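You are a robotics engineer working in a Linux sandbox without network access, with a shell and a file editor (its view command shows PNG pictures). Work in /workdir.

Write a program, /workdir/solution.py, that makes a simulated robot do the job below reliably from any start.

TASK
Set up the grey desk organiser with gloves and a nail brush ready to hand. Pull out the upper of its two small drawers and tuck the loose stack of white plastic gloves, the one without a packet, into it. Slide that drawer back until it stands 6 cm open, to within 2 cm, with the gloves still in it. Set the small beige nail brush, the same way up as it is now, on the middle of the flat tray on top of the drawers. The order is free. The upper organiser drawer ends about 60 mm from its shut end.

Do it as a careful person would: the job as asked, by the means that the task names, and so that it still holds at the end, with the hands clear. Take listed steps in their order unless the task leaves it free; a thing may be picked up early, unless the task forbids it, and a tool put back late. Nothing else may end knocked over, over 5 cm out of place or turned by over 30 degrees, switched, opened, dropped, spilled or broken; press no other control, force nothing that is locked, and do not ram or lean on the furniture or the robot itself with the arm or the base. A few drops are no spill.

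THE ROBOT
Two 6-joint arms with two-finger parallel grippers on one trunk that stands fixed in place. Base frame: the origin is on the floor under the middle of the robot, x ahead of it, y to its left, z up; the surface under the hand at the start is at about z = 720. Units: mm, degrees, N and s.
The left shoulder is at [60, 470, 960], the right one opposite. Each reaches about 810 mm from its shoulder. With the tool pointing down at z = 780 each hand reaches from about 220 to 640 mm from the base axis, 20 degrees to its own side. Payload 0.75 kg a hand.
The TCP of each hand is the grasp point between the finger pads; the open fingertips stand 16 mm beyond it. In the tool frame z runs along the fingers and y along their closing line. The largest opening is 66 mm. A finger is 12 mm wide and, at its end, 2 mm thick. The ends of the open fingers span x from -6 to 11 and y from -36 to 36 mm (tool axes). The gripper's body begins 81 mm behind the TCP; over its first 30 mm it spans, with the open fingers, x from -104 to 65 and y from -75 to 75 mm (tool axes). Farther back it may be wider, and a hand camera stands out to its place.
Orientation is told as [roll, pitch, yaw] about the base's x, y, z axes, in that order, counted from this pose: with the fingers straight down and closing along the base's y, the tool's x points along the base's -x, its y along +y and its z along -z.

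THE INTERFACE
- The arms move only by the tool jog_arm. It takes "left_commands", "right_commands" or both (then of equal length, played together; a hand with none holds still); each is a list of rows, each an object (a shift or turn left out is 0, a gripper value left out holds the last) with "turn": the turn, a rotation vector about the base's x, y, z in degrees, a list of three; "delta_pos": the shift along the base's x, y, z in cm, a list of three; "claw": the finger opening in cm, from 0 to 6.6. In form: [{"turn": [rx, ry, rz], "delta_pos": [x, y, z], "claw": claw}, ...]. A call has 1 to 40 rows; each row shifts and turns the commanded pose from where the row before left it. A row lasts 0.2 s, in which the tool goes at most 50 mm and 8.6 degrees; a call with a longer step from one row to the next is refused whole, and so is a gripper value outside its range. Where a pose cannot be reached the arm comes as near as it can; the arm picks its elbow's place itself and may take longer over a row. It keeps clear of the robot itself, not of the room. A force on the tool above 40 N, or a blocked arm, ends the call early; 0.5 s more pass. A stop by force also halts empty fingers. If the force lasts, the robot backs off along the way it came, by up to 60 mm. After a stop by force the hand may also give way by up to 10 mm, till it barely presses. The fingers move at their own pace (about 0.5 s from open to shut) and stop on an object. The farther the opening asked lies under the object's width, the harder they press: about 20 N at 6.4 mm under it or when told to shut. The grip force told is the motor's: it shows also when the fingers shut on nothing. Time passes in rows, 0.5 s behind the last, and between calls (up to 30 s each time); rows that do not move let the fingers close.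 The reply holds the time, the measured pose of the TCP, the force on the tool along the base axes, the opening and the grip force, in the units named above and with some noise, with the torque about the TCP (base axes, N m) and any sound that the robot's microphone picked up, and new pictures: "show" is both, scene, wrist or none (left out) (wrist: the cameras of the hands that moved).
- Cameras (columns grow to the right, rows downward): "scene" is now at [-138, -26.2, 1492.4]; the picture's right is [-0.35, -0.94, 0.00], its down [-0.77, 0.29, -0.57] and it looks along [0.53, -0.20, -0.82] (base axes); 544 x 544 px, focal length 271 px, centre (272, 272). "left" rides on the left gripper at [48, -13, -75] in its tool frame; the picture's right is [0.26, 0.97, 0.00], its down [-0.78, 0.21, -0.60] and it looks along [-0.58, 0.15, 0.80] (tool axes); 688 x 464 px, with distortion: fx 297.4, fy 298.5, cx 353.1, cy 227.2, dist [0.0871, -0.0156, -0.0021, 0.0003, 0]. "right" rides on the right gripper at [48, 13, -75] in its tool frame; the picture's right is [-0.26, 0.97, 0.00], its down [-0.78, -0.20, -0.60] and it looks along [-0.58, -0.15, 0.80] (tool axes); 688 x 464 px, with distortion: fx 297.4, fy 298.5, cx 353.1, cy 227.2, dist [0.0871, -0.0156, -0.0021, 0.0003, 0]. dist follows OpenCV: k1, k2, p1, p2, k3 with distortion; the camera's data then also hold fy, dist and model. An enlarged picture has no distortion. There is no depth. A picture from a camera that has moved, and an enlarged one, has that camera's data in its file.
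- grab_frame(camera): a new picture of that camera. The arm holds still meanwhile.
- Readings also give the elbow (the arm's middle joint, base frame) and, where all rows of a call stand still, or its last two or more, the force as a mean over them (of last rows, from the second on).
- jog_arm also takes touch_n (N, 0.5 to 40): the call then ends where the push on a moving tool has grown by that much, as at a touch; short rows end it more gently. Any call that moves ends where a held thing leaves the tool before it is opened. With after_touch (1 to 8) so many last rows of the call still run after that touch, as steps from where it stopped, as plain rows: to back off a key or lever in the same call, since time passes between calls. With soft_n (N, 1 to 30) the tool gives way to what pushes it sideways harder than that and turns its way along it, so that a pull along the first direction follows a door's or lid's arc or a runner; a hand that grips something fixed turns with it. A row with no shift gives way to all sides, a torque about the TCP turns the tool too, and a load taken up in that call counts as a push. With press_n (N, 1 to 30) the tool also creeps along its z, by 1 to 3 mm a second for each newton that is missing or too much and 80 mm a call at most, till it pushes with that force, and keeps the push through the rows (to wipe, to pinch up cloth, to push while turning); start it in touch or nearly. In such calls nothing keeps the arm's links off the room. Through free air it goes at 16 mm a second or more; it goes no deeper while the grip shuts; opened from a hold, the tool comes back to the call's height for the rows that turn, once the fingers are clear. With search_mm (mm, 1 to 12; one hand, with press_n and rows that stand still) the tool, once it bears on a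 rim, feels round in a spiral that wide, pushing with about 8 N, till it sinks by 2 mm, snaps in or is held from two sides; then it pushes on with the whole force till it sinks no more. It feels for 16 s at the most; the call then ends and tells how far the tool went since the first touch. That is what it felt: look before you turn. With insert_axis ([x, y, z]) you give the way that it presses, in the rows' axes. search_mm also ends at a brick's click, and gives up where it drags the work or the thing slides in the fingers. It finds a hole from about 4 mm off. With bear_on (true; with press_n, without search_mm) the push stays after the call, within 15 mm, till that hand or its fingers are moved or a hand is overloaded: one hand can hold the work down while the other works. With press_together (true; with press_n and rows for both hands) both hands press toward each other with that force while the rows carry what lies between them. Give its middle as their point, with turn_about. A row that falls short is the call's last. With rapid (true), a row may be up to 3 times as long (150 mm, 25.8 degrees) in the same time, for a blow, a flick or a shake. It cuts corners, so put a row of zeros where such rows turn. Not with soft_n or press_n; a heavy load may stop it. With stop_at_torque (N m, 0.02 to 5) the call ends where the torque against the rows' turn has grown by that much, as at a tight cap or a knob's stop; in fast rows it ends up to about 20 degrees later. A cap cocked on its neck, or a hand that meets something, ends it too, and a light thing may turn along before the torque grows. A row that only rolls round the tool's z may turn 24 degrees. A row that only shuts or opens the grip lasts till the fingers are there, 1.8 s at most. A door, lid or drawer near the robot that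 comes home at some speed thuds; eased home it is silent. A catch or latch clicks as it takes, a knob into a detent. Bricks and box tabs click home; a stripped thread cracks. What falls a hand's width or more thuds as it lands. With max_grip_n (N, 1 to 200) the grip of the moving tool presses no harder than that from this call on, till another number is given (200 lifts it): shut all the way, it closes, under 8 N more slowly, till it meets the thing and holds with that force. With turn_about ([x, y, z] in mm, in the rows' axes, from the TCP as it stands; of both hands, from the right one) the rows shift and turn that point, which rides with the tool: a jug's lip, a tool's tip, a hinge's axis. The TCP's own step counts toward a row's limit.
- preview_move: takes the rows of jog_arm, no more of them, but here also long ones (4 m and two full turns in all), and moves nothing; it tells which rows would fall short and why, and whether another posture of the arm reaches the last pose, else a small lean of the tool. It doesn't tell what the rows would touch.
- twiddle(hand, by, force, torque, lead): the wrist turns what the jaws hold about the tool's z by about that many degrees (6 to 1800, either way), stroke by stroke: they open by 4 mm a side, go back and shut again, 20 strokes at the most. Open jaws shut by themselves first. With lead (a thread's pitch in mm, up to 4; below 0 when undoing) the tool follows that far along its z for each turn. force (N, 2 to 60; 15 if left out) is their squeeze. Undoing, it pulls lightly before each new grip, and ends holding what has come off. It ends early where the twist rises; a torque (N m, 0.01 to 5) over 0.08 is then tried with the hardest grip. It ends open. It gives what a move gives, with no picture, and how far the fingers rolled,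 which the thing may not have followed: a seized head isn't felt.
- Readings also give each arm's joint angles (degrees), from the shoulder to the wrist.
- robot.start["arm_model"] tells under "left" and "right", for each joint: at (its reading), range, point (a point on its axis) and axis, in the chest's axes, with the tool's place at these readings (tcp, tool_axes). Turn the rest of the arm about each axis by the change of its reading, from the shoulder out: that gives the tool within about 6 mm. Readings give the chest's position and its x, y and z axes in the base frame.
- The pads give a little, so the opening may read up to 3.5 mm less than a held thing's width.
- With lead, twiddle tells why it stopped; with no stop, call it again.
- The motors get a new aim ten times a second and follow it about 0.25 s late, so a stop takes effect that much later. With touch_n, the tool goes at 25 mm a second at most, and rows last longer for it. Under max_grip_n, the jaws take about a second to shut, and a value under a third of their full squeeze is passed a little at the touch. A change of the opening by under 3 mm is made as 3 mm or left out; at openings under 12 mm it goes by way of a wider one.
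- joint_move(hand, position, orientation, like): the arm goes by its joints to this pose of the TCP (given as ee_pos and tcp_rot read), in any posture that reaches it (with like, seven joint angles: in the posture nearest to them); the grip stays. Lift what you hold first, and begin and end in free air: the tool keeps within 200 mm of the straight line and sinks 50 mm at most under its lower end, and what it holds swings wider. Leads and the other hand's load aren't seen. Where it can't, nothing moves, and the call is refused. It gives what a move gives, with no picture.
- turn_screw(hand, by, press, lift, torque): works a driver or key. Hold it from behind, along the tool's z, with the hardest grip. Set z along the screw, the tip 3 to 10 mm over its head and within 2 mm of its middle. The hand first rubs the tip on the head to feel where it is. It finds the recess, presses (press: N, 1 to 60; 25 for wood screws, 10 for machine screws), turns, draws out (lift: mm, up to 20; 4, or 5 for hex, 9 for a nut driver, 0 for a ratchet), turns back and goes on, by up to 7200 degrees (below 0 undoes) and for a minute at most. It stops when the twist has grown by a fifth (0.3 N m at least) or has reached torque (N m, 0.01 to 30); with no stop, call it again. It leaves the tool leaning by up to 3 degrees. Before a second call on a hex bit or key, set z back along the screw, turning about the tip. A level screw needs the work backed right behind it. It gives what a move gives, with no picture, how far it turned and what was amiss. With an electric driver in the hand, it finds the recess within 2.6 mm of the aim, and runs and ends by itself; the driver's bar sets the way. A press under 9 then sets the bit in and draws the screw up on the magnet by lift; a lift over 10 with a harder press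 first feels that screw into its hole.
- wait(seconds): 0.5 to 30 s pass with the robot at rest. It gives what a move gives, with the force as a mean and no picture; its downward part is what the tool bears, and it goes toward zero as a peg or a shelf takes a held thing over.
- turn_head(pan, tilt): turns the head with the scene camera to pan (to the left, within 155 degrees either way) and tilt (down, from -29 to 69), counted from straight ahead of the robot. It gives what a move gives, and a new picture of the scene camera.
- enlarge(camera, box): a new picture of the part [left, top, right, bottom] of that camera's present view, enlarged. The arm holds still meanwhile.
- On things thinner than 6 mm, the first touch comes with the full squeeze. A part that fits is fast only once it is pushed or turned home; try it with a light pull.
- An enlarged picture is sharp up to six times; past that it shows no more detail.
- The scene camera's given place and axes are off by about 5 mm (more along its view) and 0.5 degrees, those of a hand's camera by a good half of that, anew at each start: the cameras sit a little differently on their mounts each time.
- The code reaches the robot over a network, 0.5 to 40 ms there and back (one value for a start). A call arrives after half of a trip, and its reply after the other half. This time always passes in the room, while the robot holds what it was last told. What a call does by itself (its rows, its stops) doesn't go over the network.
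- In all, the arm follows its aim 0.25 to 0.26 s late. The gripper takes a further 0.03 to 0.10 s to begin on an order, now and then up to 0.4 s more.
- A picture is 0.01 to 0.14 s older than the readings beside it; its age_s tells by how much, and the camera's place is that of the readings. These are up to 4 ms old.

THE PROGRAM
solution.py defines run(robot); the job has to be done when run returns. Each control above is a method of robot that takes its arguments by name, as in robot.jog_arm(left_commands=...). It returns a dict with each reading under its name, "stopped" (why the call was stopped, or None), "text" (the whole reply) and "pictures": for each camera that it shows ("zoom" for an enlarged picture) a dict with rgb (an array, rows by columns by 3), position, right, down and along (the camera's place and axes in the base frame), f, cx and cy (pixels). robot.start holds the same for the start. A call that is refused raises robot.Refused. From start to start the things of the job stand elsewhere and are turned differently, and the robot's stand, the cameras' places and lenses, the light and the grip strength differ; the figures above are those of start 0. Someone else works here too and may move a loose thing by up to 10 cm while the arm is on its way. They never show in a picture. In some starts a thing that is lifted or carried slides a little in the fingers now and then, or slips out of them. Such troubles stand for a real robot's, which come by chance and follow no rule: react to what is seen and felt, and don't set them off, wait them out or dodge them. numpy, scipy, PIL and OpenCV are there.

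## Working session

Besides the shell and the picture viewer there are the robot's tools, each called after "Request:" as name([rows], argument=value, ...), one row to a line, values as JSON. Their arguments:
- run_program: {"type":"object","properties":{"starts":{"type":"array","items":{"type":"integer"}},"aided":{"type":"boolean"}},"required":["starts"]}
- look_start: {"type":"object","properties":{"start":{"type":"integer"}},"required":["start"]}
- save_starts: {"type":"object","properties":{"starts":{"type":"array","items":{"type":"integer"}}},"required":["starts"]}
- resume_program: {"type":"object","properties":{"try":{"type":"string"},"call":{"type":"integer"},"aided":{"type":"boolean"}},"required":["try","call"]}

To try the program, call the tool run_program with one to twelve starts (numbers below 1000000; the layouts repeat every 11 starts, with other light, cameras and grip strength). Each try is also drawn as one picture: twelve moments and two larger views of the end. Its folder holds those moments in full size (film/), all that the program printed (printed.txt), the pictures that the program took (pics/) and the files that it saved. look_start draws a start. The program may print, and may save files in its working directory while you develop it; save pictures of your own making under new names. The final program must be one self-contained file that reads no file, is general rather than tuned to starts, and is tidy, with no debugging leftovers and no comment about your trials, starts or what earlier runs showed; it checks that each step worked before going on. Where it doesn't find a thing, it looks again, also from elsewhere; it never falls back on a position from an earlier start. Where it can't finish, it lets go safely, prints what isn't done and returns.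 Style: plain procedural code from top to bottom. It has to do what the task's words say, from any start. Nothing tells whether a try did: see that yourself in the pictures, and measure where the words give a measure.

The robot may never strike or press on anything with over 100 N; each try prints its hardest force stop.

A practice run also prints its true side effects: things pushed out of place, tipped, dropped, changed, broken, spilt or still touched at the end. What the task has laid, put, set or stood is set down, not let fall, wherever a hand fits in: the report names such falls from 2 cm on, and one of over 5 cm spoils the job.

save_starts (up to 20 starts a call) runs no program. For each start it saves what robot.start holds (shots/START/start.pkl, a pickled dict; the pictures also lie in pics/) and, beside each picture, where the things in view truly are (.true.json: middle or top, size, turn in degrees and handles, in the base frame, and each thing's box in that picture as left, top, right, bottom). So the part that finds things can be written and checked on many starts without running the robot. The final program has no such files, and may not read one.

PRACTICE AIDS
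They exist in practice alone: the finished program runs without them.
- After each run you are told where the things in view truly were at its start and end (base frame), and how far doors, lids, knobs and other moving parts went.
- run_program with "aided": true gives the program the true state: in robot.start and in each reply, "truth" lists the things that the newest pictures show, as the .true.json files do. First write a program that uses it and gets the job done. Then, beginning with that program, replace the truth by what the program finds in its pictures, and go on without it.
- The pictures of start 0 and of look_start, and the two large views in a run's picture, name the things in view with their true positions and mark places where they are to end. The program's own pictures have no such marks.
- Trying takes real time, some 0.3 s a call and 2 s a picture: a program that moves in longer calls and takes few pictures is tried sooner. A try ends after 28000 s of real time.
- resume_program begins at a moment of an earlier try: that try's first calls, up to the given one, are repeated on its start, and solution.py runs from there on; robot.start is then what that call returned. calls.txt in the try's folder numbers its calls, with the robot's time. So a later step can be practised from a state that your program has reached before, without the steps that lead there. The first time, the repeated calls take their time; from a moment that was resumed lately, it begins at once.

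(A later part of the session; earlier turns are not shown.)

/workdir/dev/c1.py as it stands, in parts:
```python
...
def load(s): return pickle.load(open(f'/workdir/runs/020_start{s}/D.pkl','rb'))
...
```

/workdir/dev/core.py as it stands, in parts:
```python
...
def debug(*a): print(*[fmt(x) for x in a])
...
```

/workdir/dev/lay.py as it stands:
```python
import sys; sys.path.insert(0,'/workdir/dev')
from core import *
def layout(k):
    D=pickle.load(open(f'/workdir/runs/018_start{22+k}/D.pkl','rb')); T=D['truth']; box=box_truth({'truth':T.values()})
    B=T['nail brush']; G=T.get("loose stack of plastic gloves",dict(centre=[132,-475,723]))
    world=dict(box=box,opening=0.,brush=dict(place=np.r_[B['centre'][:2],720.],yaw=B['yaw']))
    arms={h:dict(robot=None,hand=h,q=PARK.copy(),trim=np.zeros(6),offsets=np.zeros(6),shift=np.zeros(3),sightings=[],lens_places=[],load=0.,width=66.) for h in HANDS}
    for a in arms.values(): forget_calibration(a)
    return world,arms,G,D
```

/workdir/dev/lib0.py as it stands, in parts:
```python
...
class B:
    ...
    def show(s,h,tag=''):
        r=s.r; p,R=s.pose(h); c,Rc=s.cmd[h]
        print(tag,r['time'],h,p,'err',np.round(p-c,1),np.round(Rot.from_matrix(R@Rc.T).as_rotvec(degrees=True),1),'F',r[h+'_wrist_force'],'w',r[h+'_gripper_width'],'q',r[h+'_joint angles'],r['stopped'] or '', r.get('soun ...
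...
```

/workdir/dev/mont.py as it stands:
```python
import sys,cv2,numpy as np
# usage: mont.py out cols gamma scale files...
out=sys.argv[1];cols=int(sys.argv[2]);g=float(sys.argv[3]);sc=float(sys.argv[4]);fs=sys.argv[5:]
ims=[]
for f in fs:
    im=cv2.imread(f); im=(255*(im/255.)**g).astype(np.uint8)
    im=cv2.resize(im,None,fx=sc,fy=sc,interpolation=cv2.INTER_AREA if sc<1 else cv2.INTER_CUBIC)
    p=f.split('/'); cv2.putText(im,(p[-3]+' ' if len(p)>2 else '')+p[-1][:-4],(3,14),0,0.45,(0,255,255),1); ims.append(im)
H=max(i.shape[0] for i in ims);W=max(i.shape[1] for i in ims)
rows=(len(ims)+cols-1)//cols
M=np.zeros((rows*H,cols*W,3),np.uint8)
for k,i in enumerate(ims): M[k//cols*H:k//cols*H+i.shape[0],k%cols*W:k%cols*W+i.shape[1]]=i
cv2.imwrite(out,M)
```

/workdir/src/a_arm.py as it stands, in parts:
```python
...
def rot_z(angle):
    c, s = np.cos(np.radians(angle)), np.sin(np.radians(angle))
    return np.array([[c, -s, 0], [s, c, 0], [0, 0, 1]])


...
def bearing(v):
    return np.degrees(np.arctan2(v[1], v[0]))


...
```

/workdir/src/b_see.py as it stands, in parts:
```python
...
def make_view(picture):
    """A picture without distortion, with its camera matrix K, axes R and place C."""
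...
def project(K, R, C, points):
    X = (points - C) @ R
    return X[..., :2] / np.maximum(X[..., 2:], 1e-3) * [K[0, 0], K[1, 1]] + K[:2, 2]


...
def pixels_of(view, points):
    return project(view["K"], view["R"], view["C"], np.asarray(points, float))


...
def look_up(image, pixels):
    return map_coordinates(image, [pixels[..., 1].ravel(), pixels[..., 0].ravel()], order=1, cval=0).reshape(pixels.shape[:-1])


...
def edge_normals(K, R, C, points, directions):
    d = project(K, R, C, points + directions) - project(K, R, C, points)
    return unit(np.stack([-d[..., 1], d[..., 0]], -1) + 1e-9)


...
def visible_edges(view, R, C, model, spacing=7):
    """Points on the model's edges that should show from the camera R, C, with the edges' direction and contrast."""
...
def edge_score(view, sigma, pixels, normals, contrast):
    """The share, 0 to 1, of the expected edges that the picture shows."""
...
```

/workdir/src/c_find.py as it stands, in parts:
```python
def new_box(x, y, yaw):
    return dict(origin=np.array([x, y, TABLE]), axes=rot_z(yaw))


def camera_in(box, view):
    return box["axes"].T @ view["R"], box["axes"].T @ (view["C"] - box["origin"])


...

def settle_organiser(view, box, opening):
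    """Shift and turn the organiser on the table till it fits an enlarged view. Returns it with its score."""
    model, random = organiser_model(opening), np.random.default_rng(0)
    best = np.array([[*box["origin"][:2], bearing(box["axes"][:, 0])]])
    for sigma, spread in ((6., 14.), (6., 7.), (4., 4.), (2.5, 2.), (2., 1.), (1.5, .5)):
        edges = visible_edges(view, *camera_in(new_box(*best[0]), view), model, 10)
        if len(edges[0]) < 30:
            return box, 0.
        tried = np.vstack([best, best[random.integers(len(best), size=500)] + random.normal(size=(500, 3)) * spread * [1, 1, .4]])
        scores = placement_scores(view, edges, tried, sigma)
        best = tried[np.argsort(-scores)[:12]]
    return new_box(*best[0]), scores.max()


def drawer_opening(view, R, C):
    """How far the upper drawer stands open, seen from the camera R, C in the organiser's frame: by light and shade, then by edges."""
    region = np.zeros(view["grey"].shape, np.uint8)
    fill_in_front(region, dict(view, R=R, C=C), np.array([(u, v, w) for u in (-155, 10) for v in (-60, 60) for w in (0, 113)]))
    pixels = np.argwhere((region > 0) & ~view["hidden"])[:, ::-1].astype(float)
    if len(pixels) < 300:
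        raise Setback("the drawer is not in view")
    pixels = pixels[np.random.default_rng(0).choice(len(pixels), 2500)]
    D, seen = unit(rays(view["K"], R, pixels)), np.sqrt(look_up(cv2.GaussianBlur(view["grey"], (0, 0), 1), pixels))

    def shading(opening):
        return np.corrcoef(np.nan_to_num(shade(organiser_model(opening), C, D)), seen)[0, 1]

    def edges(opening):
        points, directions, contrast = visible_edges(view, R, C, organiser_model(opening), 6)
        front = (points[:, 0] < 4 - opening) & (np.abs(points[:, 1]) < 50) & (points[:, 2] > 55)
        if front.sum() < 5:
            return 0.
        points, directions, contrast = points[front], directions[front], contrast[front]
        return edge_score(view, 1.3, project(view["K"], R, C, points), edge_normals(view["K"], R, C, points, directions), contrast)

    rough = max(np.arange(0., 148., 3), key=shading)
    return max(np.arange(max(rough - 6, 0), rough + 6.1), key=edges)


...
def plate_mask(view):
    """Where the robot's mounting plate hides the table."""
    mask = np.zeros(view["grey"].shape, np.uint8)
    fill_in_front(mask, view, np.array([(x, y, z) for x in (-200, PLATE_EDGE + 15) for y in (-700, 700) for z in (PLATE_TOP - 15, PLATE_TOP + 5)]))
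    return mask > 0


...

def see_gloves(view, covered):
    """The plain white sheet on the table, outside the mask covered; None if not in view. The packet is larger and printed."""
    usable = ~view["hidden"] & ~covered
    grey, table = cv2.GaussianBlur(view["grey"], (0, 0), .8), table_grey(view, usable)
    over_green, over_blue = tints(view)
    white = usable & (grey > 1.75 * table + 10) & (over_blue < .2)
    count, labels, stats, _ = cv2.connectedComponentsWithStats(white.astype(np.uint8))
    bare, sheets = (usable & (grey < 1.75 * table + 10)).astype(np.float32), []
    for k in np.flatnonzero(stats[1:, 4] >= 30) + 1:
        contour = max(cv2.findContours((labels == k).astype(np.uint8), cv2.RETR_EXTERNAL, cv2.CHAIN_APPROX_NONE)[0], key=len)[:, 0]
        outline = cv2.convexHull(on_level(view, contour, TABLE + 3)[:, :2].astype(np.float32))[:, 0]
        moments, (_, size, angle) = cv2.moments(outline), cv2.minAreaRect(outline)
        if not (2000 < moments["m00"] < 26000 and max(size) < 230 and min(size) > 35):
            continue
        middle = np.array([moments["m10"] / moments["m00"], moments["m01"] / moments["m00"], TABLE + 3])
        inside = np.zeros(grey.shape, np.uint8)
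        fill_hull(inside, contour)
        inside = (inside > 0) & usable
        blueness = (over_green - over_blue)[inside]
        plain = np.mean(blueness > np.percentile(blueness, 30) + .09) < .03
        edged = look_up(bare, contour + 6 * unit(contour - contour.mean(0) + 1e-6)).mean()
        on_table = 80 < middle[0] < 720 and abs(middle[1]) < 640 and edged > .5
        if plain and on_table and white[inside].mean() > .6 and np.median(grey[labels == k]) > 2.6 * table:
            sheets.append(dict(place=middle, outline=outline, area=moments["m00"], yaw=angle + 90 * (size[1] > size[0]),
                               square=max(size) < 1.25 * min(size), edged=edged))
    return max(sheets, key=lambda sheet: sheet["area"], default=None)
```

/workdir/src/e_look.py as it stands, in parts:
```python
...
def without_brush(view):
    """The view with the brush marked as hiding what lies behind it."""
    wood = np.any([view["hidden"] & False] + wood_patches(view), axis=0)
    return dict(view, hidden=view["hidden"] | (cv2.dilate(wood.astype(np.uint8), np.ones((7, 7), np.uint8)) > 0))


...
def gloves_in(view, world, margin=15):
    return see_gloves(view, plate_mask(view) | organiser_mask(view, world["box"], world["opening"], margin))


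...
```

View /tmp/m.png

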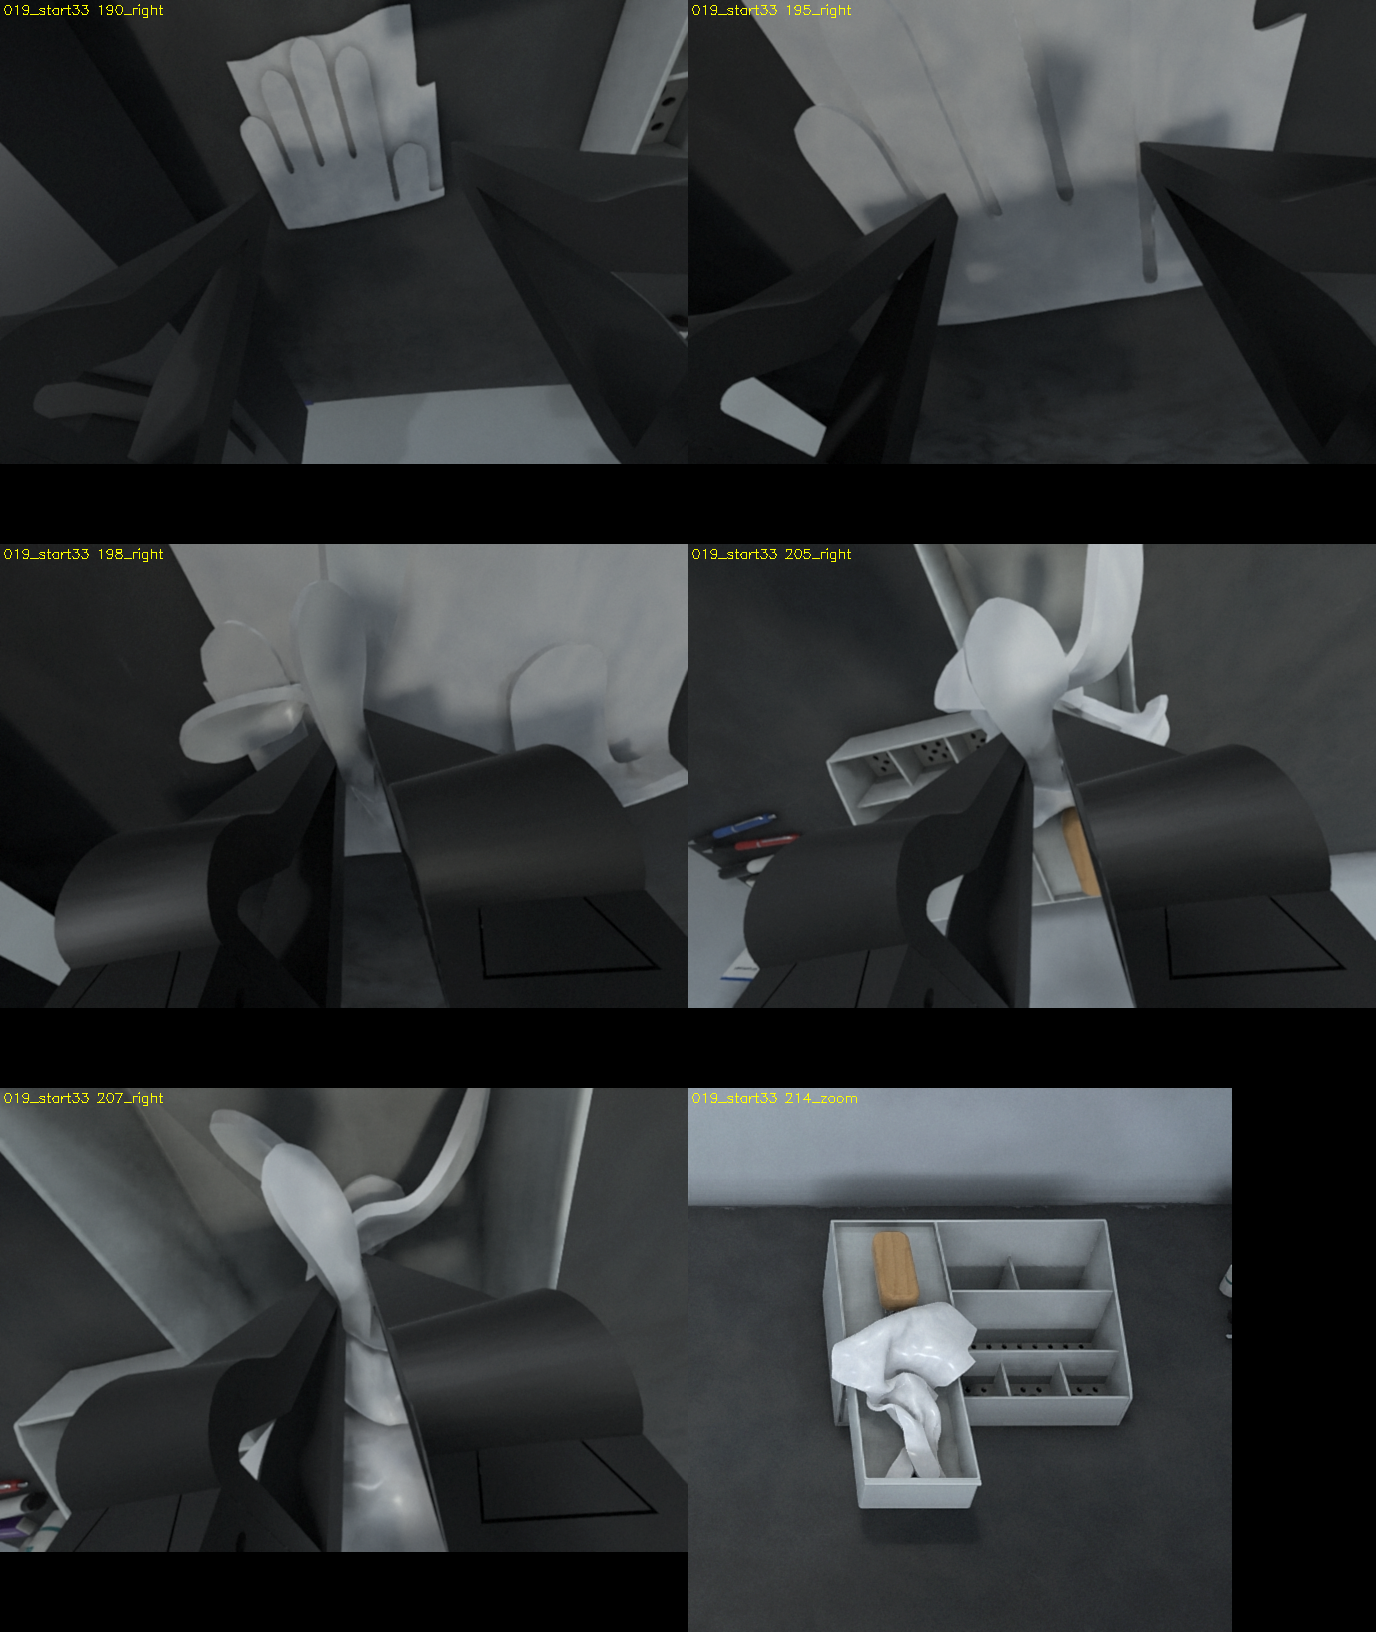

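```bash
cd /workdir; for d in runs/0[01]*; do echo -n "$d: "; grep -c -i "gloves" $d/out.txt 2>/dev/null | tr '\n' ' '; ls $d | tr '\n' ' ' | cut -c1-150; echo; done | grep -v "018_" | head -50; python - <<'E'
import json
t=json.load(open('/workdir/shots/0/pics/000_scene.true.json')) if __import__('os').path.exists('/workdir/shots/0/pics/000_scene.true.json') else None
import glob
f=glob.glob('/workdir/shots/0/**/*.true.json',recursive=True); print(f)
for x in f[:1]:
    d=json.load(open(x)); 
    for t in (d if isinstance(d,list) else d.get('things',d)):
        print(t)
E
```

```text
runs/002_start1: pics 

runs/003_start6: pics 

runs/004_start0: calls.txt film film.png pics printed.txt solution.py 

runs/005_start0: calls.txt film film.png log.pkl pics printed.txt solution.py 

runs/006_start0: calls.txt data.pkl film film.png pics printed.txt solution.py 

runs/007_start6: calls.txt film film.png log.pkl pics printed.txt solution.py 

runs/008_start0: calls.txt film film.png log.pkl pics printed.txt solution.py 

runs/008_start11: calls.txt film film.png log.pkl pics printed.txt solution.py 

runs/009_start0: 0 calls.txt film film.png out.txt pics printed.txt shots.pkl solution.py 

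runs/010_start10: 0 calls.txt film film.png out.txt pics printed.txt shots.pkl solution.py 

runs/010_start14: 0 calls.txt film film.png out.txt pics printed.txt shots.pkl solution.py 

runs/010_start3: 0 calls.txt film film.png out.txt pics printed.txt shots.pkl solution.py 

runs/010_start9: 0 calls.txt film film.png out.txt pics printed.txt shots.pkl solution.py 

runs/011_start0: 0 D.pkl calls.txt film film.png out.txt pics printed.txt solution.py 

runs/011_start14: 0 D.pkl calls.txt film film.png out.txt pics printed.txt solution.py 

runs/011_start3: 0 D.pkl calls.txt film film.png out.txt pics printed.txt solution.py 

runs/011_start9: 0 D.pkl calls.txt film film.png out.txt pics printed.txt solution.py 

runs/012_start0: 0 calls.txt film film.png out.txt pics printed.txt solution.py v0.png v1.png v2.png v3.png v4.png 

runs/013_start0: 0 a0.png a1.png a2.png b0.png b1.png b2.png b3.png b4.png c.png calls.txt film film.png out.txt pics printed.txt solution.py 

runs/014_start0: 0 a0.png a1.png a2.png a3.png a4.png a5.png a6.png a7.png a8.png calls.txt film film.png out.txt pics printed.txt solution.py 

runs/015_start0: 9 a0.png a1.png a2.png a3.png a4.png a5.png a6.png a7.png a8.png calls.txt film film.png out.txt pics printed.txt solution.py 

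runs/016_start0: 0 a0.png a1.png a2.png a3.png calls.txt film film.png out.txt pics printed.txt solution.py 

runs/017_start0: 3 a0.png a1.png a2.png a3.png a4.png b0.png b1.png b2.png calls.txt film film.png out.txt pics printed.txt solution.py 





['/workdir/shots/0/pics/000_scene.true.json', '/workdir/shots/0/pics/000_right.true.json', '/workdir/shots/0/pics/000_left.true.json']
{'name': 'upper organiser drawer', 'centre': [545.0, -163.0, 789.0], 'handles': [[454.0, -163.0, 820.0]], 'moves': 'slides', 'axis': [-1.0, 0.0, 0.0], 'now': 0.0, 'shut_open': [0.0, 145.0], 'box': [233, 234, 263, 251]}
{'name': 'loose stack of plastic gloves', 'centre': [279.0, -293.0, 723.0], 'corners': [[359.0, -349.0, 723.0], [339.0, -218.0, 722.0], [222.0, -226.0, 722.0], [219.0, -359.0, 723.0]], 'top_z': 726.0, 'own_corners': [[222.0, -226.0, 722.0], [219.0, -359.0, 723.0], [359.0, -349.0, 723.0], [339.0, -218.0, 722.0]], 'lies_open': 1.0, 'box': [277, 262, 329, 303]}
{'name': 'upper drawer', 'top': [546.0, -163.0, 778.0], 'size': [92.0, 172.0], 'yaw': -90.0}
{'name': 'nail brush', 'centre': [415.0, 83.0, 737.0], 'size': [95.0, 36.0, 34.0], 'yaw': 172.0, 'tilt': 0, 'foot_top_z': [720.0, 754.0], 'box': [177, 270, 189, 297]}
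{'name': 'top tray of the organiser', 'top': [550.0, -163.0, 826.0], 'size': [104.0, 178.0], 'yaw': -90.0}
{'name': 'desk organiser', 'centre': [550.0, -251.0, 776.0], 'size': [286.0, 184.0, 113.0], 'yaw': -90.0, 'tilt': 0, 'foot_top_z': [720.0, 833.0], 'box': [218, 186, 310, 261]}
{'name': 'lower organiser drawer', 'centre': [545.0, -163.0, 739.0], 'handles': [[454.0, -163.0, 769.0]], 'moves': 'slides', 'axis': [-1.0, 0.0, 0.0], 'now': 0.0, 'shut_open': [0.0, 145.0], 'box': [235, 243, 263, 260]}
{'name': 'glue stick', 'centre': [650.0, -572.0, 768.0], 'size': [25.0, 24.0, 97.0], 'yaw': -70.0, 'tilt': 0, 'foot_top_z': [720.0, 817.0], 'box': [324, 176, 334, 199]}
{'name': 'pen', 'centre': [538.0, -615.0, 725.0], 'size': [142.0, 12.0, 10.0], 'yaw': -84.0, 'tilt': 0, 'foot_top_z': [720.0, 730.0], 'box': [335, 205, 363, 216]}
```

```bash
cd /workdir; cat runs/015_start0/out.txt | cut -c1-260; cat runs/015_start0/solution.py; P=runs/015_start0; python dev/mont.py /tmp/m.png 3 0.9 0.7 $P/a?.png
```

```text
up r tip [ 270.3 -295.2  945.7] z [   0.    0. -100.] q [ 40. -14. 125.   2.  66.  41.] F [-9.1 -4.5 -0.1] w 6.4 
over r tip [ 389.4 -163.3  944.2] z [  -0.   -0. -100.] q [43. 19. 84.  2. 75. 44.] F [ 2.8  3.  -5.3] w 6.4 
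   truth {'upper organise': ([423.0, -162.0, 789.0], 124.4), 'loose stack of': ([391.0, -159.0, 917.0], None), 'nail brush': ([415.0, 83.0, 737.0], 172.0), 'desk organiser': ([551.0, -251.0, 776.0], -91.0)}
   gloves {'centre': [391.0, -159.0, 917.0], 'top_z': 964.0, 'own_corners': [[343.0, -155.0, 859.0], [332.0, -185.0, 910.0], [458.0, -160.0, 893.0], [436.0, -134.0, 853.0]], 'lies_open': 0.39}
150 r tip [ 390.2 -161.8  869.8] z [   1.    0. -100.] q [43. 23. 92.  2. 61. 44.] F [ 2.9  1.4 -7.4] w 6.4 
   truth {'upper organise': ([423.0, -162.0, 789.0], 124.4), 'loose stack of': ([392.0, -157.0, 842.0], None), 'nail brush': ([415.0, 83.0, 737.0], 172.0), 'desk organiser': ([551.0, -251.0, 776.0], -91.0)}
   gloves {'centre': [392.0, -157.0, 842.0], 'top_z': 890.0, 'own_corners': [[346.0, -151.0, 784.0], [333.0, -182.0, 835.0], [455.0, -155.0, 816.0], [444.0, -141.0, 782.0]], 'lies_open': 0.41}
110 r tip [ 389.6 -163.7  829.1] z [   0.   -0. -100.] q [43. 27. 95.  2. 56. 44.] F [-0.6  0.5 -7.6] w 6.4 
   truth {'upper organise': ([422.0, -162.0, 789.0], 125.4), 'loose stack of': ([391.0, -158.0, 809.0], None), 'nail brush': ([415.0, 83.0, 737.0], 172.0), 'desk organiser': ([551.0, -251.0, 776.0], -91.0)}
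   gloves {'centre': [391.0, -158.0, 809.0], 'top_z': 849.0, 'own_corners': [[352.0, -184.0, 783.0], [335.0, -199.0, 824.0], [459.0, -159.0, 782.0], [453.0, -153.0, 782.0]], 'lies_open': 0.55}
75 r tip [ 389.1 -163.4  792.8] z [  -0.   -0. -100.] q [43. 31. 96.  2. 50. 44.] F [-2.2 -1.1 -0.2] w 6.4 
   truth {'upper organise': ([420.0, -162.0, 789.0], 126.8), 'loose stack of': ([390.0, -160.0, 791.0], None), 'nail brush': ([415.0, 83.0, 737.0], 172.0), 'desk organiser': ([551.0, -251.0, 776.0], -91.0)}
   gloves {'centre': [390.0, -160.0, 791.0], 'top_z': 816.0, 'own_corners': [[349.0, -197.0, 783.0], [336.0, -198.0, 800.0], [464.0, -171.0, 785.0], [460.0, -170.0, 782.0]], 'lies_open': 0.65}
in r tip [ 418.9 -164.   791. ] z [   0.   -0. -100.] q [40. 34. 90.  2. 53. 41.] F [-8.2 -6.2  7.7] w 6.4 
   truth {'upper organise': ([446.0, -162.0, 789.0], 100.6), 'loose stack of': ([420.0, -161.0, 790.0], None), 'nail brush': ([415.0, 83.0, 737.0], 172.0), 'desk organiser': ([551.0, -251.0, 776.0], -91.0)}
   gloves {'centre': [420.0, -161.0, 790.0], 'top_z': 813.0, 'own_corners': [[378.0, -197.0, 783.0], [363.0, -199.0, 795.0], [494.0, -172.0, 785.0], [489.0, -174.0, 782.0]], 'lies_open': 0.68}
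   truth {'upper organise': ([447.0, -162.0, 789.0], 100.6), 'loose stack of': ([420.0, -161.0, 790.0], None), 'nail brush': ([415.0, 83.0, 737.0], 172.0), 'desk organiser': ([551.0, -251.0, 776.0], -91.0)}
   gloves {'centre': [420.0, -161.0, 790.0], 'top_z': 813.0, 'own_corners': [[378.0, -197.0, 783.0], [363.0, -199.0, 795.0], [494.0, -172.0, 785.0], [489.0, -174.0, 782.0]], 'lies_open': 0.68}
   truth {'upper organise': ([447.0, -162.0, 789.0], 100.5), 'loose stack of': ([421.0, -164.0, 790.0], None), 'nail brush': ([415.0, 83.0, 737.0], 172.0), 'desk organiser': ([551.0, -251.0, 776.0], -91.0)}
   gloves {'centre': [421.0, -164.0, 790.0], 'top_z': 810.0, 'own_corners': [[378.0, -198.0, 782.0], [363.0, -204.0, 793.0], [495.0, -179.0, 787.0], [488.0, -181.0, 782.0]], 'lies_open': 0.7}
   truth {'upper organise': ([446.0, -162.0, 789.0], 101.3), 'loose stack of': ([421.0, -165.0, 791.0], None), 'nail brush': ([415.0, 83.0, 737.0], 172.0), 'desk organiser': ([551.0, -251.0, 776.0], -91.0)}
   gloves {'centre': [421.0, -165.0, 791.0], 'top_z': 814.0, 'own_corners': [[378.0, -199.0, 782.0], [363.0, -205.0, 791.0], [497.0, -181.0, 786.0], [489.0, -183.0, 782.0]], 'lies_open': 0.72}
   truth {'upper organise': ([446.0, -162.0, 789.0], 101.3), 'loose stack of': ([421.0, -165.0, 791.0], None), 'nail brush': ([415.0, 83.0, 737.0], 172.0), 'desk organiser': ([551.0, -251.0, 776.0], -91.0)}
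   gloves {'centre': [421.0, -165.0, 791.0], 'top_z': 814.0, 'own_corners': [[378.0, -199.0, 782.0], [363.0, -205.0, 791.0], [497.0, -181.0, 786.0], [489.0, -183.0, 782.0]], 'lies_open': 0.72}
import sys; sys.path.insert(0,'/workdir/dev')
from core import *
def run(robot):
  with open('out.txt','w') as f, contextlib.redirect_stdout(f):
    arms,box=load_state(robot,'/workdir/dev/s4.pkl'); a=arms['right']; U=box['axes'][:,0]
    cam=make_view(robot.grab_frame(camera='scene')['pictures']['scene'])
    R=tool_axes(0,0); T=lambda u,v,w: at(box,u,v,w)-R@FINGERTIP; M=at(box,-60,0,100)
    reach(a,np.r_[true_pose(a)[0][:2],T(0,0,225)[2]],R); st(a,'up')
    reach(a,T(-68,0,225),R); st(a,'over'); shot(robot,cam,M,55,'a0.png')
    reach(a,T(-68,0,150),R,step=10); st(a,'150'); shot(robot,cam,M,45,'a1.png')
    reach(a,T(-68,0,110),R,step=10); st(a,'110'); shot(robot,cam,M,45,'a2.png')
    reach(a,T(-68,0,75),R,step=10,tries=2); st(a,'75'); shot(robot,cam,M,45,'a3.png')
    reach(a,T(-40,0,72),R,step=10,tries=2); st(a,'in'); shot(robot,cam,M,45,'a4.png');wshot(a,'a5.png')
    grip(a,30); shot(robot,cam,M,45,'a6.png')
    reach(a,T(-50,0,200),R,step=15,tries=1); wshot(a,'a7.png')
    reach(a,T(-150,-150,260),R,tries=1); shot(robot,cam,M,45,'a8.png')
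    save_state(arms,box,'/workdir/dev/s5.pkl')
```

View /tmp/m.png

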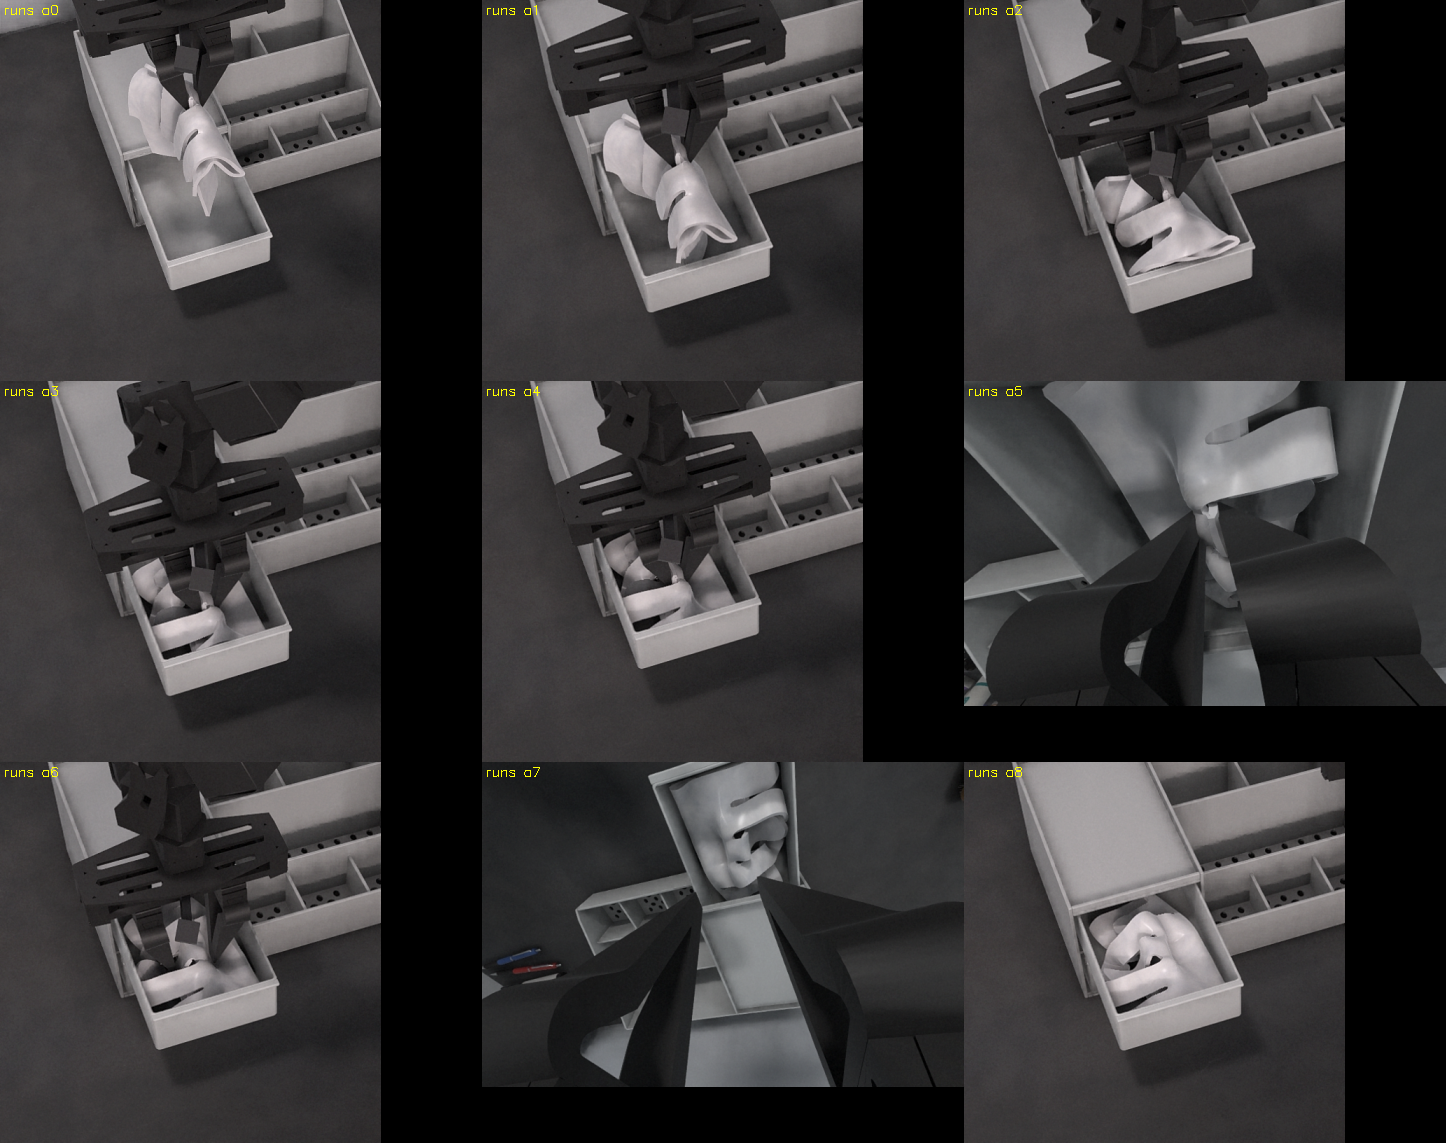

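```bash
cd /workdir; cat > dev/g1.py <<'E'
from lay import *
for k in range(11):
    world,arms,G,D=layout(k)
    if 'own_corners' in G:
        c=np.array(G['own_corners']); print(k,G['centre'],G['top_z'],(c-G['centre'])[:,:2].ravel(), round(bearing(c[0]-c[1])))
print(D.keys(), [type(x) for x in D.values()])
E
python dev/g1.py; ls runs/018_start22 runs/018_start22/pics
```

```text
0 [279.0, -293.0, 723.0] 726.0 [-57.  67. -59. -66.  80. -56.  60.  75.] 89
1 [329.0, -143.0, 723.0] 726.0 [-57.  67. -59. -66.  80. -56.  60.  75.] 89
2 [329.0, -293.0, 723.0] 726.0 [-57.  67. -60. -66.  80. -56.  60.  75.] 89
3 [279.0, -393.0, 723.0] 726.0 [-57.  67. -59. -66.  80. -56.  60.  75.] 89
4 [279.0, -393.0, 723.0] 726.0 [-57.  67. -59. -66.  80. -56.  60.  75.] 89
5 [329.0, -393.0, 723.0] 726.0 [-57.  67. -59. -66.  80. -56.  60.  75.] 89
7 [329.0, -143.0, 723.0] 726.0 [-57.  67. -59. -66.  80. -56.  60.  75.] 89
8 [279.0, -343.0, 723.0] 726.0 [-57.  67. -60. -66.  80. -56.  60.  75.] 89
9 [279.0, -293.0, 723.0] 726.0 [-57.  67. -60. -66.  80. -56.  60.  75.] 89
10 [279.0, -343.0, 723.0] 726.0 [-57.  67. -60. -66.  80. -56.  60.  75.] 89
dict_keys(['truth', 'scene', 'desk organiser', 'nail brush', 'loose stack of plastic gloves', 'wrist']) [<class 'dict'>, <class 'dict'>, <class 'dict'>, <class 'dict'>, <class 'dict'>, <class 'list'>]
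runs/018_start22:
D.pkl
calls.txt
film
film.png
out.txt
pics
printed.txt
solution.py

runs/018_start22/pics:
000_left.json
000_left.png
000_right.json
000_right.png
000_scene.json
000_scene.png
003_scene.json
003_scene.png
004_zoom.json
004_zoom.png
005_zoom.json
005_zoom.png
006_zoom.json
006_zoom.png
009_right.json
009_right.png
013_right.json
013_right.png
```

```bash
cd /workdir; cat > dev/g2.py <<'E'
from lay import *
ims=[]
def topview(v,c,half=110,s=1.5):
    g=np.arange(-half,half,1/s); X,Y=np.meshgrid(g,g); P=np.stack([c[0]-Y,c[1]-X,np.full(X.shape,725.)],-1)
    px=pixels_of(v,P).astype(np.float32); return cv2.remap(v['rgb'],px[...,0],px[...,1],cv2.INTER_CUBIC)
for k in range(11):
    world,arms,G,D=layout(k)
    if 'own_corners' in G:
        v=make_view(D['loose stack of plastic gloves']); im=topview(v,G['centre']).astype(float)
    else:
        im=topview(D['wrist'][0],G['centre']).astype(float)
    im=np.clip(im/np.percentile(im,99)*250,0,255); im=255*(im/255)**1.8
    ims.append(im.astype(np.uint8)[...,::-1])
ims.append(ims[-1]*0)
cv2.imwrite('/tmp/m.png',np.vstack([np.hstack(ims[i:i+4]) for i in (0,4,8)]))
E
python dev/g2.py
```

```text
(no output)
```

View /tmp/m.png

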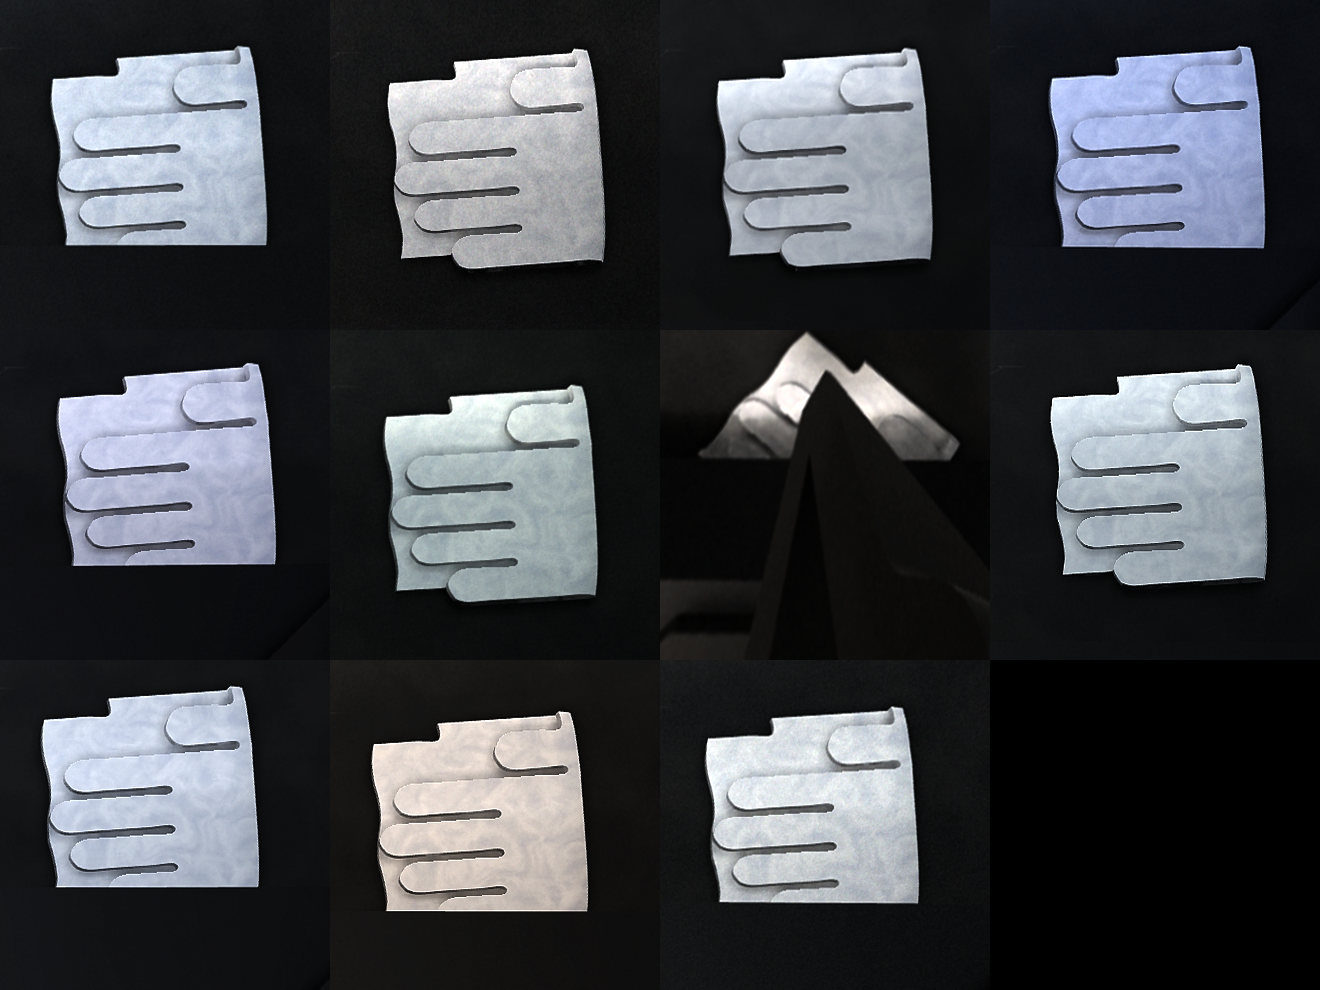

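```bash
cd /workdir; cat runs/019_start33/pics/231_zoom.json; cat > dev/pic.py <<'E'
from lay import *
import json
def load_pic(path):
    j=json.load(open(path[:-4]+'.json')); j['rgb']=cv2.imread(path)[...,::-1].copy()
    return j
E
P=runs/019_start33/pics; python dev/mont.py /tmp/m.png 3 1 0.8 $P/179_zoom.png $P/214_zoom.png $P/231_zoom.png
```

```text
{"position": [-127.7, -0.1, 1499.3], "right": [-0.0012, -1.0, 0.0], "down": [-0.7663, 0.0009, -0.6425], "along": [0.6425, -0.0008, -0.7663], "f": 968.2, "cx": 30.0, "cy": 287.0, "age_s": 0.028}
```

View /tmp/m.png

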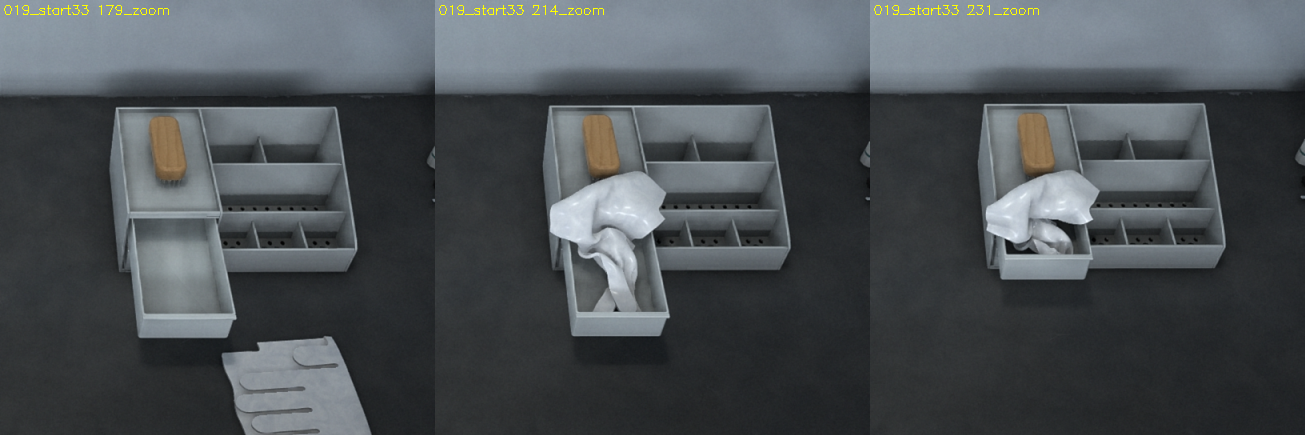

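```bash
cd /workdir; python - <<'E'
s=open('src/c_find.py').read()
s=s.replace('''        edges = visible_edges(view, *camera_in(new_box(*best[0]), view), model, 10)
        if len(edges[0]) < 30:
''','''        edges = visible_edges(view, *camera_in(new_box(*best[0]), view), model, 10)
        edges = [part[~on_drawer(edges[0])] for part in edges]
        if len(edges[0]) < 30:
''')
s=s.replace('''def settle_organiser(''','''def on_drawer(points):
    return (points[:, 0] < 3) & (np.abs(points[:, 1]) < 50) & (points[:, 2] > 55) & (points[:, 2] < 103)


def settle_organiser(''')
s=s.replace('''        front = (points[:, 0] < 4 - opening) & (np.abs(points[:, 1]) < 50) & (points[:, 2] > 55)
''','''        front = on_drawer(points) & (points[:, 0] < 4 - opening)
''')
s=s.replace('''    rough = max(np.arange(0., 148., 3), key=shading)
    return max(np.arange(max(rough - 6, 0), rough + 6.1), key=edges)
''','''    rough = max(np.arange(0., 148., 3), key=lambda opening: shading(opening) + edges(opening, 2.) / 2)
    if DBG: print(np.round([[100*shading(o) for o in range(0,148,6)],[100*edges(o,2.) for o in range(0,148,6)]]).astype(int))
    return max(np.arange(max(rough - 4, 0), rough + 4.1), key=lambda opening: edges(opening, 1.3))
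''').replace('def edges(opening):','def edges(opening, sigma):').replace('return edge_score(view, 1.3, project(view["K"], R, C, points), edge_normals(view["K"], R, C, points, directions), contrast)\n\n    rough','return edge_score(view, sigma, project(view["K"], R, C, points), edge_normals(view["K"], R, C, points, directions), contrast)\n\n    rough')
open('src/c_find.py','w').write(s)
E
cat > dev/o1.py <<'E'
from pic import *
import core
core.DBG=1
for n,op,prior in (('008',0,0),('131',15,0),('160',57,65),('179',132,136),('214',132,132),('231',58,60),('254',70,60),('271',61,60)):
    v=make_view(load_pic(f'/workdir/runs/019_start33/pics/{n}_zoom.png')); v['hidden']=plate_mask(v); v=without_brush(v)
    box,sc=settle_organiser(v,new_box(458,-170,0) if int(n)<250 else new_box(410,-170,7),prior)
    debug(n,op,box['origin'],bearing(box['axes'][:,0]),sc,drawer_opening(v,*camera_in(box,v)))
E
python dev/o1.py
```

```text
[[87 85 83 81 77 75 72 74 70 66 62 58 54 50 48 47 44 42 39 37 34 31 29 26 22]
 [67 28  5  6 17 14  0 75 12 10 11 13 13  0  8  5  1  2  2  1  2  1  2  1  1]]
008 0 [458.7,-172.3,720.] 0.35 0.89 0.00
[[78 81 86 86 82 80 76 75 70 65 61 59 56 50 50 46 45 43 40 38 36 34 31 28 26]
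 [17  9 70 47  3  3  7 51  4 10 11 13 13  0 13 11  6  2  3  1  1  1  2  1  1]]
131 15 [461.1,-172.2,720.] -0.03 0.86 14.00
[[68 69 70 71 73 75 76 76 82 87 86 82 79 74 69 63 59 55 52 50 48 46 43 40 37]
 [18  6  1  0  3 40 17 12 15 82 69  5  4  8 11  1  0  1  2  1  1  7  2  1  1]]
160 57 [460.2,-172.5,720.] 0.00 0.94 57.00
[[39 41 41 42 43 44 44 44 46 48 50 52 53 56 58 60 61 65 70 74 79 84 87 79 73]
 [17  5  1  2 10 19 21 11 10  6  8  5  6  6 11 12 10  8 27  9 11 30 91  5  3]]
179 132 [460.1,-172.8,720.] 0.06 0.93 130.00
[[58 57 56 55 53 51 50 50 50 51 51 51 52 52 53 54 55 57 60 64 67 70 72 66 61]
 [15  4  0 18  9 10  6 11  9 18  5 12  9  6 12  9 11 12 32 10 12 28 91  7  3]]
214 132 [460.2,-172.9,720.] 0.23 0.83 131.00
[[78 77 76 76 75 74 71 70 73 77 76 72 69 64 60 54 51 47 45 42 40 39 36 33 30]
 [27  4  7  6  5 13 10 13 16 73 71  5  3  7 11  1  0  2  1  1  2 10  4  0  1]]
231 58 [460.2,-172.5,720.] 0.06 0.86 57.00
[[70 69 67 66 65 64 64 65 69 72 75 79 80 74 70 65 58 53 51 48 44 42 41 38 35]
 [17  9  8  4  4  8 12 11 23 10 16 67 83  3  7 11  2  0  1  0  0  1 13  2  1]]
254 70 [407.2,-172.3,720.] 7.60 0.85 69.00
[[73 71 71 69 69 69 68 71 73 78 81 77 73 68 62 57 52 48 46 43 41 40 36 34 31]
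 [12  6  4  8  5 13 28  8 13 26 97  2  5 10 11  0  1  1  0  0  4 10  2  1  1]]
271 61 [407.2,-172.5,720.] 7.64 0.84 60.00
```

```bash
cd /workdir; python - <<'E'
s=open('src/c_find.py').read()
s=s.replace("edges(opening, 2.) / 2)","edges(opening, 2.) / 3)")
s=''.join(l for l in s.splitlines(True) if 'if DBG' not in l)
s=s.replace('''def see_gloves(view, covered):''','''def toward_fold(view, usable, middle):
    """The bearing from the glove's fingertips to its fold, by the slits between its fingers; None if they don't show."""
    steps = np.arange(-100., 101.)
    grid = np.stack([*np.meshgrid(steps, steps), np.full((len(steps),) * 2, 2.)], -1)
    pixels = pixels_of(view, middle + grid)
    inside = cv2.erode((look_up(usable.astype(np.float32), pixels) > .99).astype(np.uint8), np.ones((11, 11), np.uint8)) > 0
    top = cv2.GaussianBlur(np.log(look_up(view["grey"], pixels) + 8), (0, 0), 1)
    slits = np.maximum(cv2.morphologyEx(top, cv2.MORPH_BLACKHAT, np.ones((9, 9), np.uint8)) - .04, 0)
    slope = (cv2.Sobel(slits, cv2.CV_32F, 1, 0) + 1j * cv2.Sobel(slits, cv2.CV_32F, 0, 1))[inside]
    across = (slope * slope).sum()
    if inside.sum() < 1500 or abs(across) <= .35 * (np.abs(slope) ** 2).sum():
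        return None
    along = rot_z(np.angle(across, deg=True) / 2 + 90)[:, 0]
    spots = grid[inside] @ along
    debug("slits", abs(across) / (np.abs(slope) ** 2).sum(), np.average(spots, weights=slits[inside]) - spots.mean())
    return bearing(along * np.sign(spots.mean() - np.average(spots, weights=slits[inside])))


def see_gloves(view, covered):''')
s=s.replace('''            sheets.append(dict(place=middle, outline=outline, area=moments["m00"], yaw=angle + 90 * (size[1] > size[0]),
                               square=max(size) < 1.25 * min(size), edged=edged))
''','''            sheets.append(dict(place=middle, outline=outline, area=moments["m00"], yaw=angle + 90 * (size[1] > size[0]),
                               fold=toward_fold(view, inside, middle), square=max(size) < 1.25 * min(size), edged=edged))
''')
open('src/c_find.py','w').write(s)
E
cat > dev/o2.py <<'E'
from pic import *
for k in range(11):
    world,arms,G,D=layout(k)
    v=make_view(D['desk organiser']); v['hidden']=plate_mask(v); v=without_brush(v)
    box,sc=settle_organiser(v,world['box'],0); op=drawer_opening(v,*camera_in(box,v))
    world['box']=box
    o=[]
    for v in ([make_view(D['loose stack of plastic gloves'])] if k!=6 else [])+D['wrist']:
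        g=gloves_in(v,world); o.append(g and (g['fold'],g['place'][:2]-G['centre'][:2],g['area']))
    debug(k,sc,op,o)
E
python dev/o2.py
```

```text
slits 0.82 9.40
slits 0.70 7.34
slits 0.85 5.33
0 0.89 0.00 ((-88.62 [10.7,1.8] 17344.32) (-84.60 [18.4,6.3] 17776.41) (-86.02 [-4.2,27.9] 15782.70))Traceback (most recent call last):
  File "/workdir/dev/o2.py", line 4, in <module>
    v=make_view(D['desk organiser']); v['hidden']=plate_mask(v); v=without_brush(v)
                ~^^^^^^^^^^^^^^^^^^
KeyError: 'desk organiser'
```

```bash
cd /workdir; sed -i "s/v=make_view(D\['desk organiser'\]);/v=make_view(D.get('desk organiser',D['scene']));/" dev/o2.py; python dev/o2.py | paste -sd' ' | sed 's/)) /))\n/g; s/None) /None)\n/g'
```

```text
slits 0.82 9.40 slits 0.70 7.34 slits 0.85 5.33 0 0.89 0.00 ((-88.62 [10.7,1.8] 17344.32) (-84.60 [18.4,6.3] 17776.41) (-86.02 [-4.2,27.9] 15782.70))
slits 0.82 11.41 slits 0.86 9.88 1 0.83 3.00 ((-87.66 [3.3,-2.9] 18935.64) (None [-125.5,-442.6] 4294.53) (-83.19 [-1.1,-11.2] 18288.73))
slits 0.81 10.53 slits 0.85 -1.45 slits 0.90 -4.85 2 0.81 2.00 ((-88.47 [4.6,-2.1] 18796.88) (92.53 [25.6,11.7] 17558.51) (92.75 [-18.9,34.9] 11198.78))
slits 0.79 10.69 slits 0.83 9.56 3 0.89 1.00 ((-89.80 [10.2,-4.2] 17694.73) (-81.25 [4.4,-12.1] 19257.42) None)
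slits 0.83 11.03 slits 0.88 8.15 4 0.90 1.00 ((-88.51 [18.2,-3.6] 17704.56) (-86.81 [12.2,-18.1] 18233.97) None)
slits 0.81 10.56 slits 0.83 11.07 5 0.83 1.00 ((-89.02 [0.61,0.11] 18622.18) (-83.31 [5.6,12.2] 20069.24) None)
slits 0.39 -3.26 6 0.73 2.00 ((50.18 [61.2,-1.2] 6397.30) None)
slits 0.83 11.19 slits 0.88 14.67 7 0.86 1.00 ((-87.74 [12.6,-4.5] 19084.70) (None [-108.4,-413.4] 4230.94) (-85.52 [-5.5,6.6] 19042.99))
slits 0.83 10.37 slits 0.89 11.31 8 0.84 0.00 ((-88.86 [23.4,7.4] 17636.36) (-85.83 [1.6,-9.2] 19073.48) None)
slits 0.82 8.94 slits 0.74 11.93 slits 0.91 -4.62 9 0.91 1.00 ((-89.49 [6.9,8.] 17444.92) (-79.12 [-19.1,-21.6] 17083.04) (97.51 [-10.4,-2.5] 11669.88))
slits 0.84 10.48 slits 0.89 8.43 10 0.79 0.00 ((-89.27 [11.3,6.2] 16993.63) (-89.57 [12.9,3.] 19145.65) None)
```

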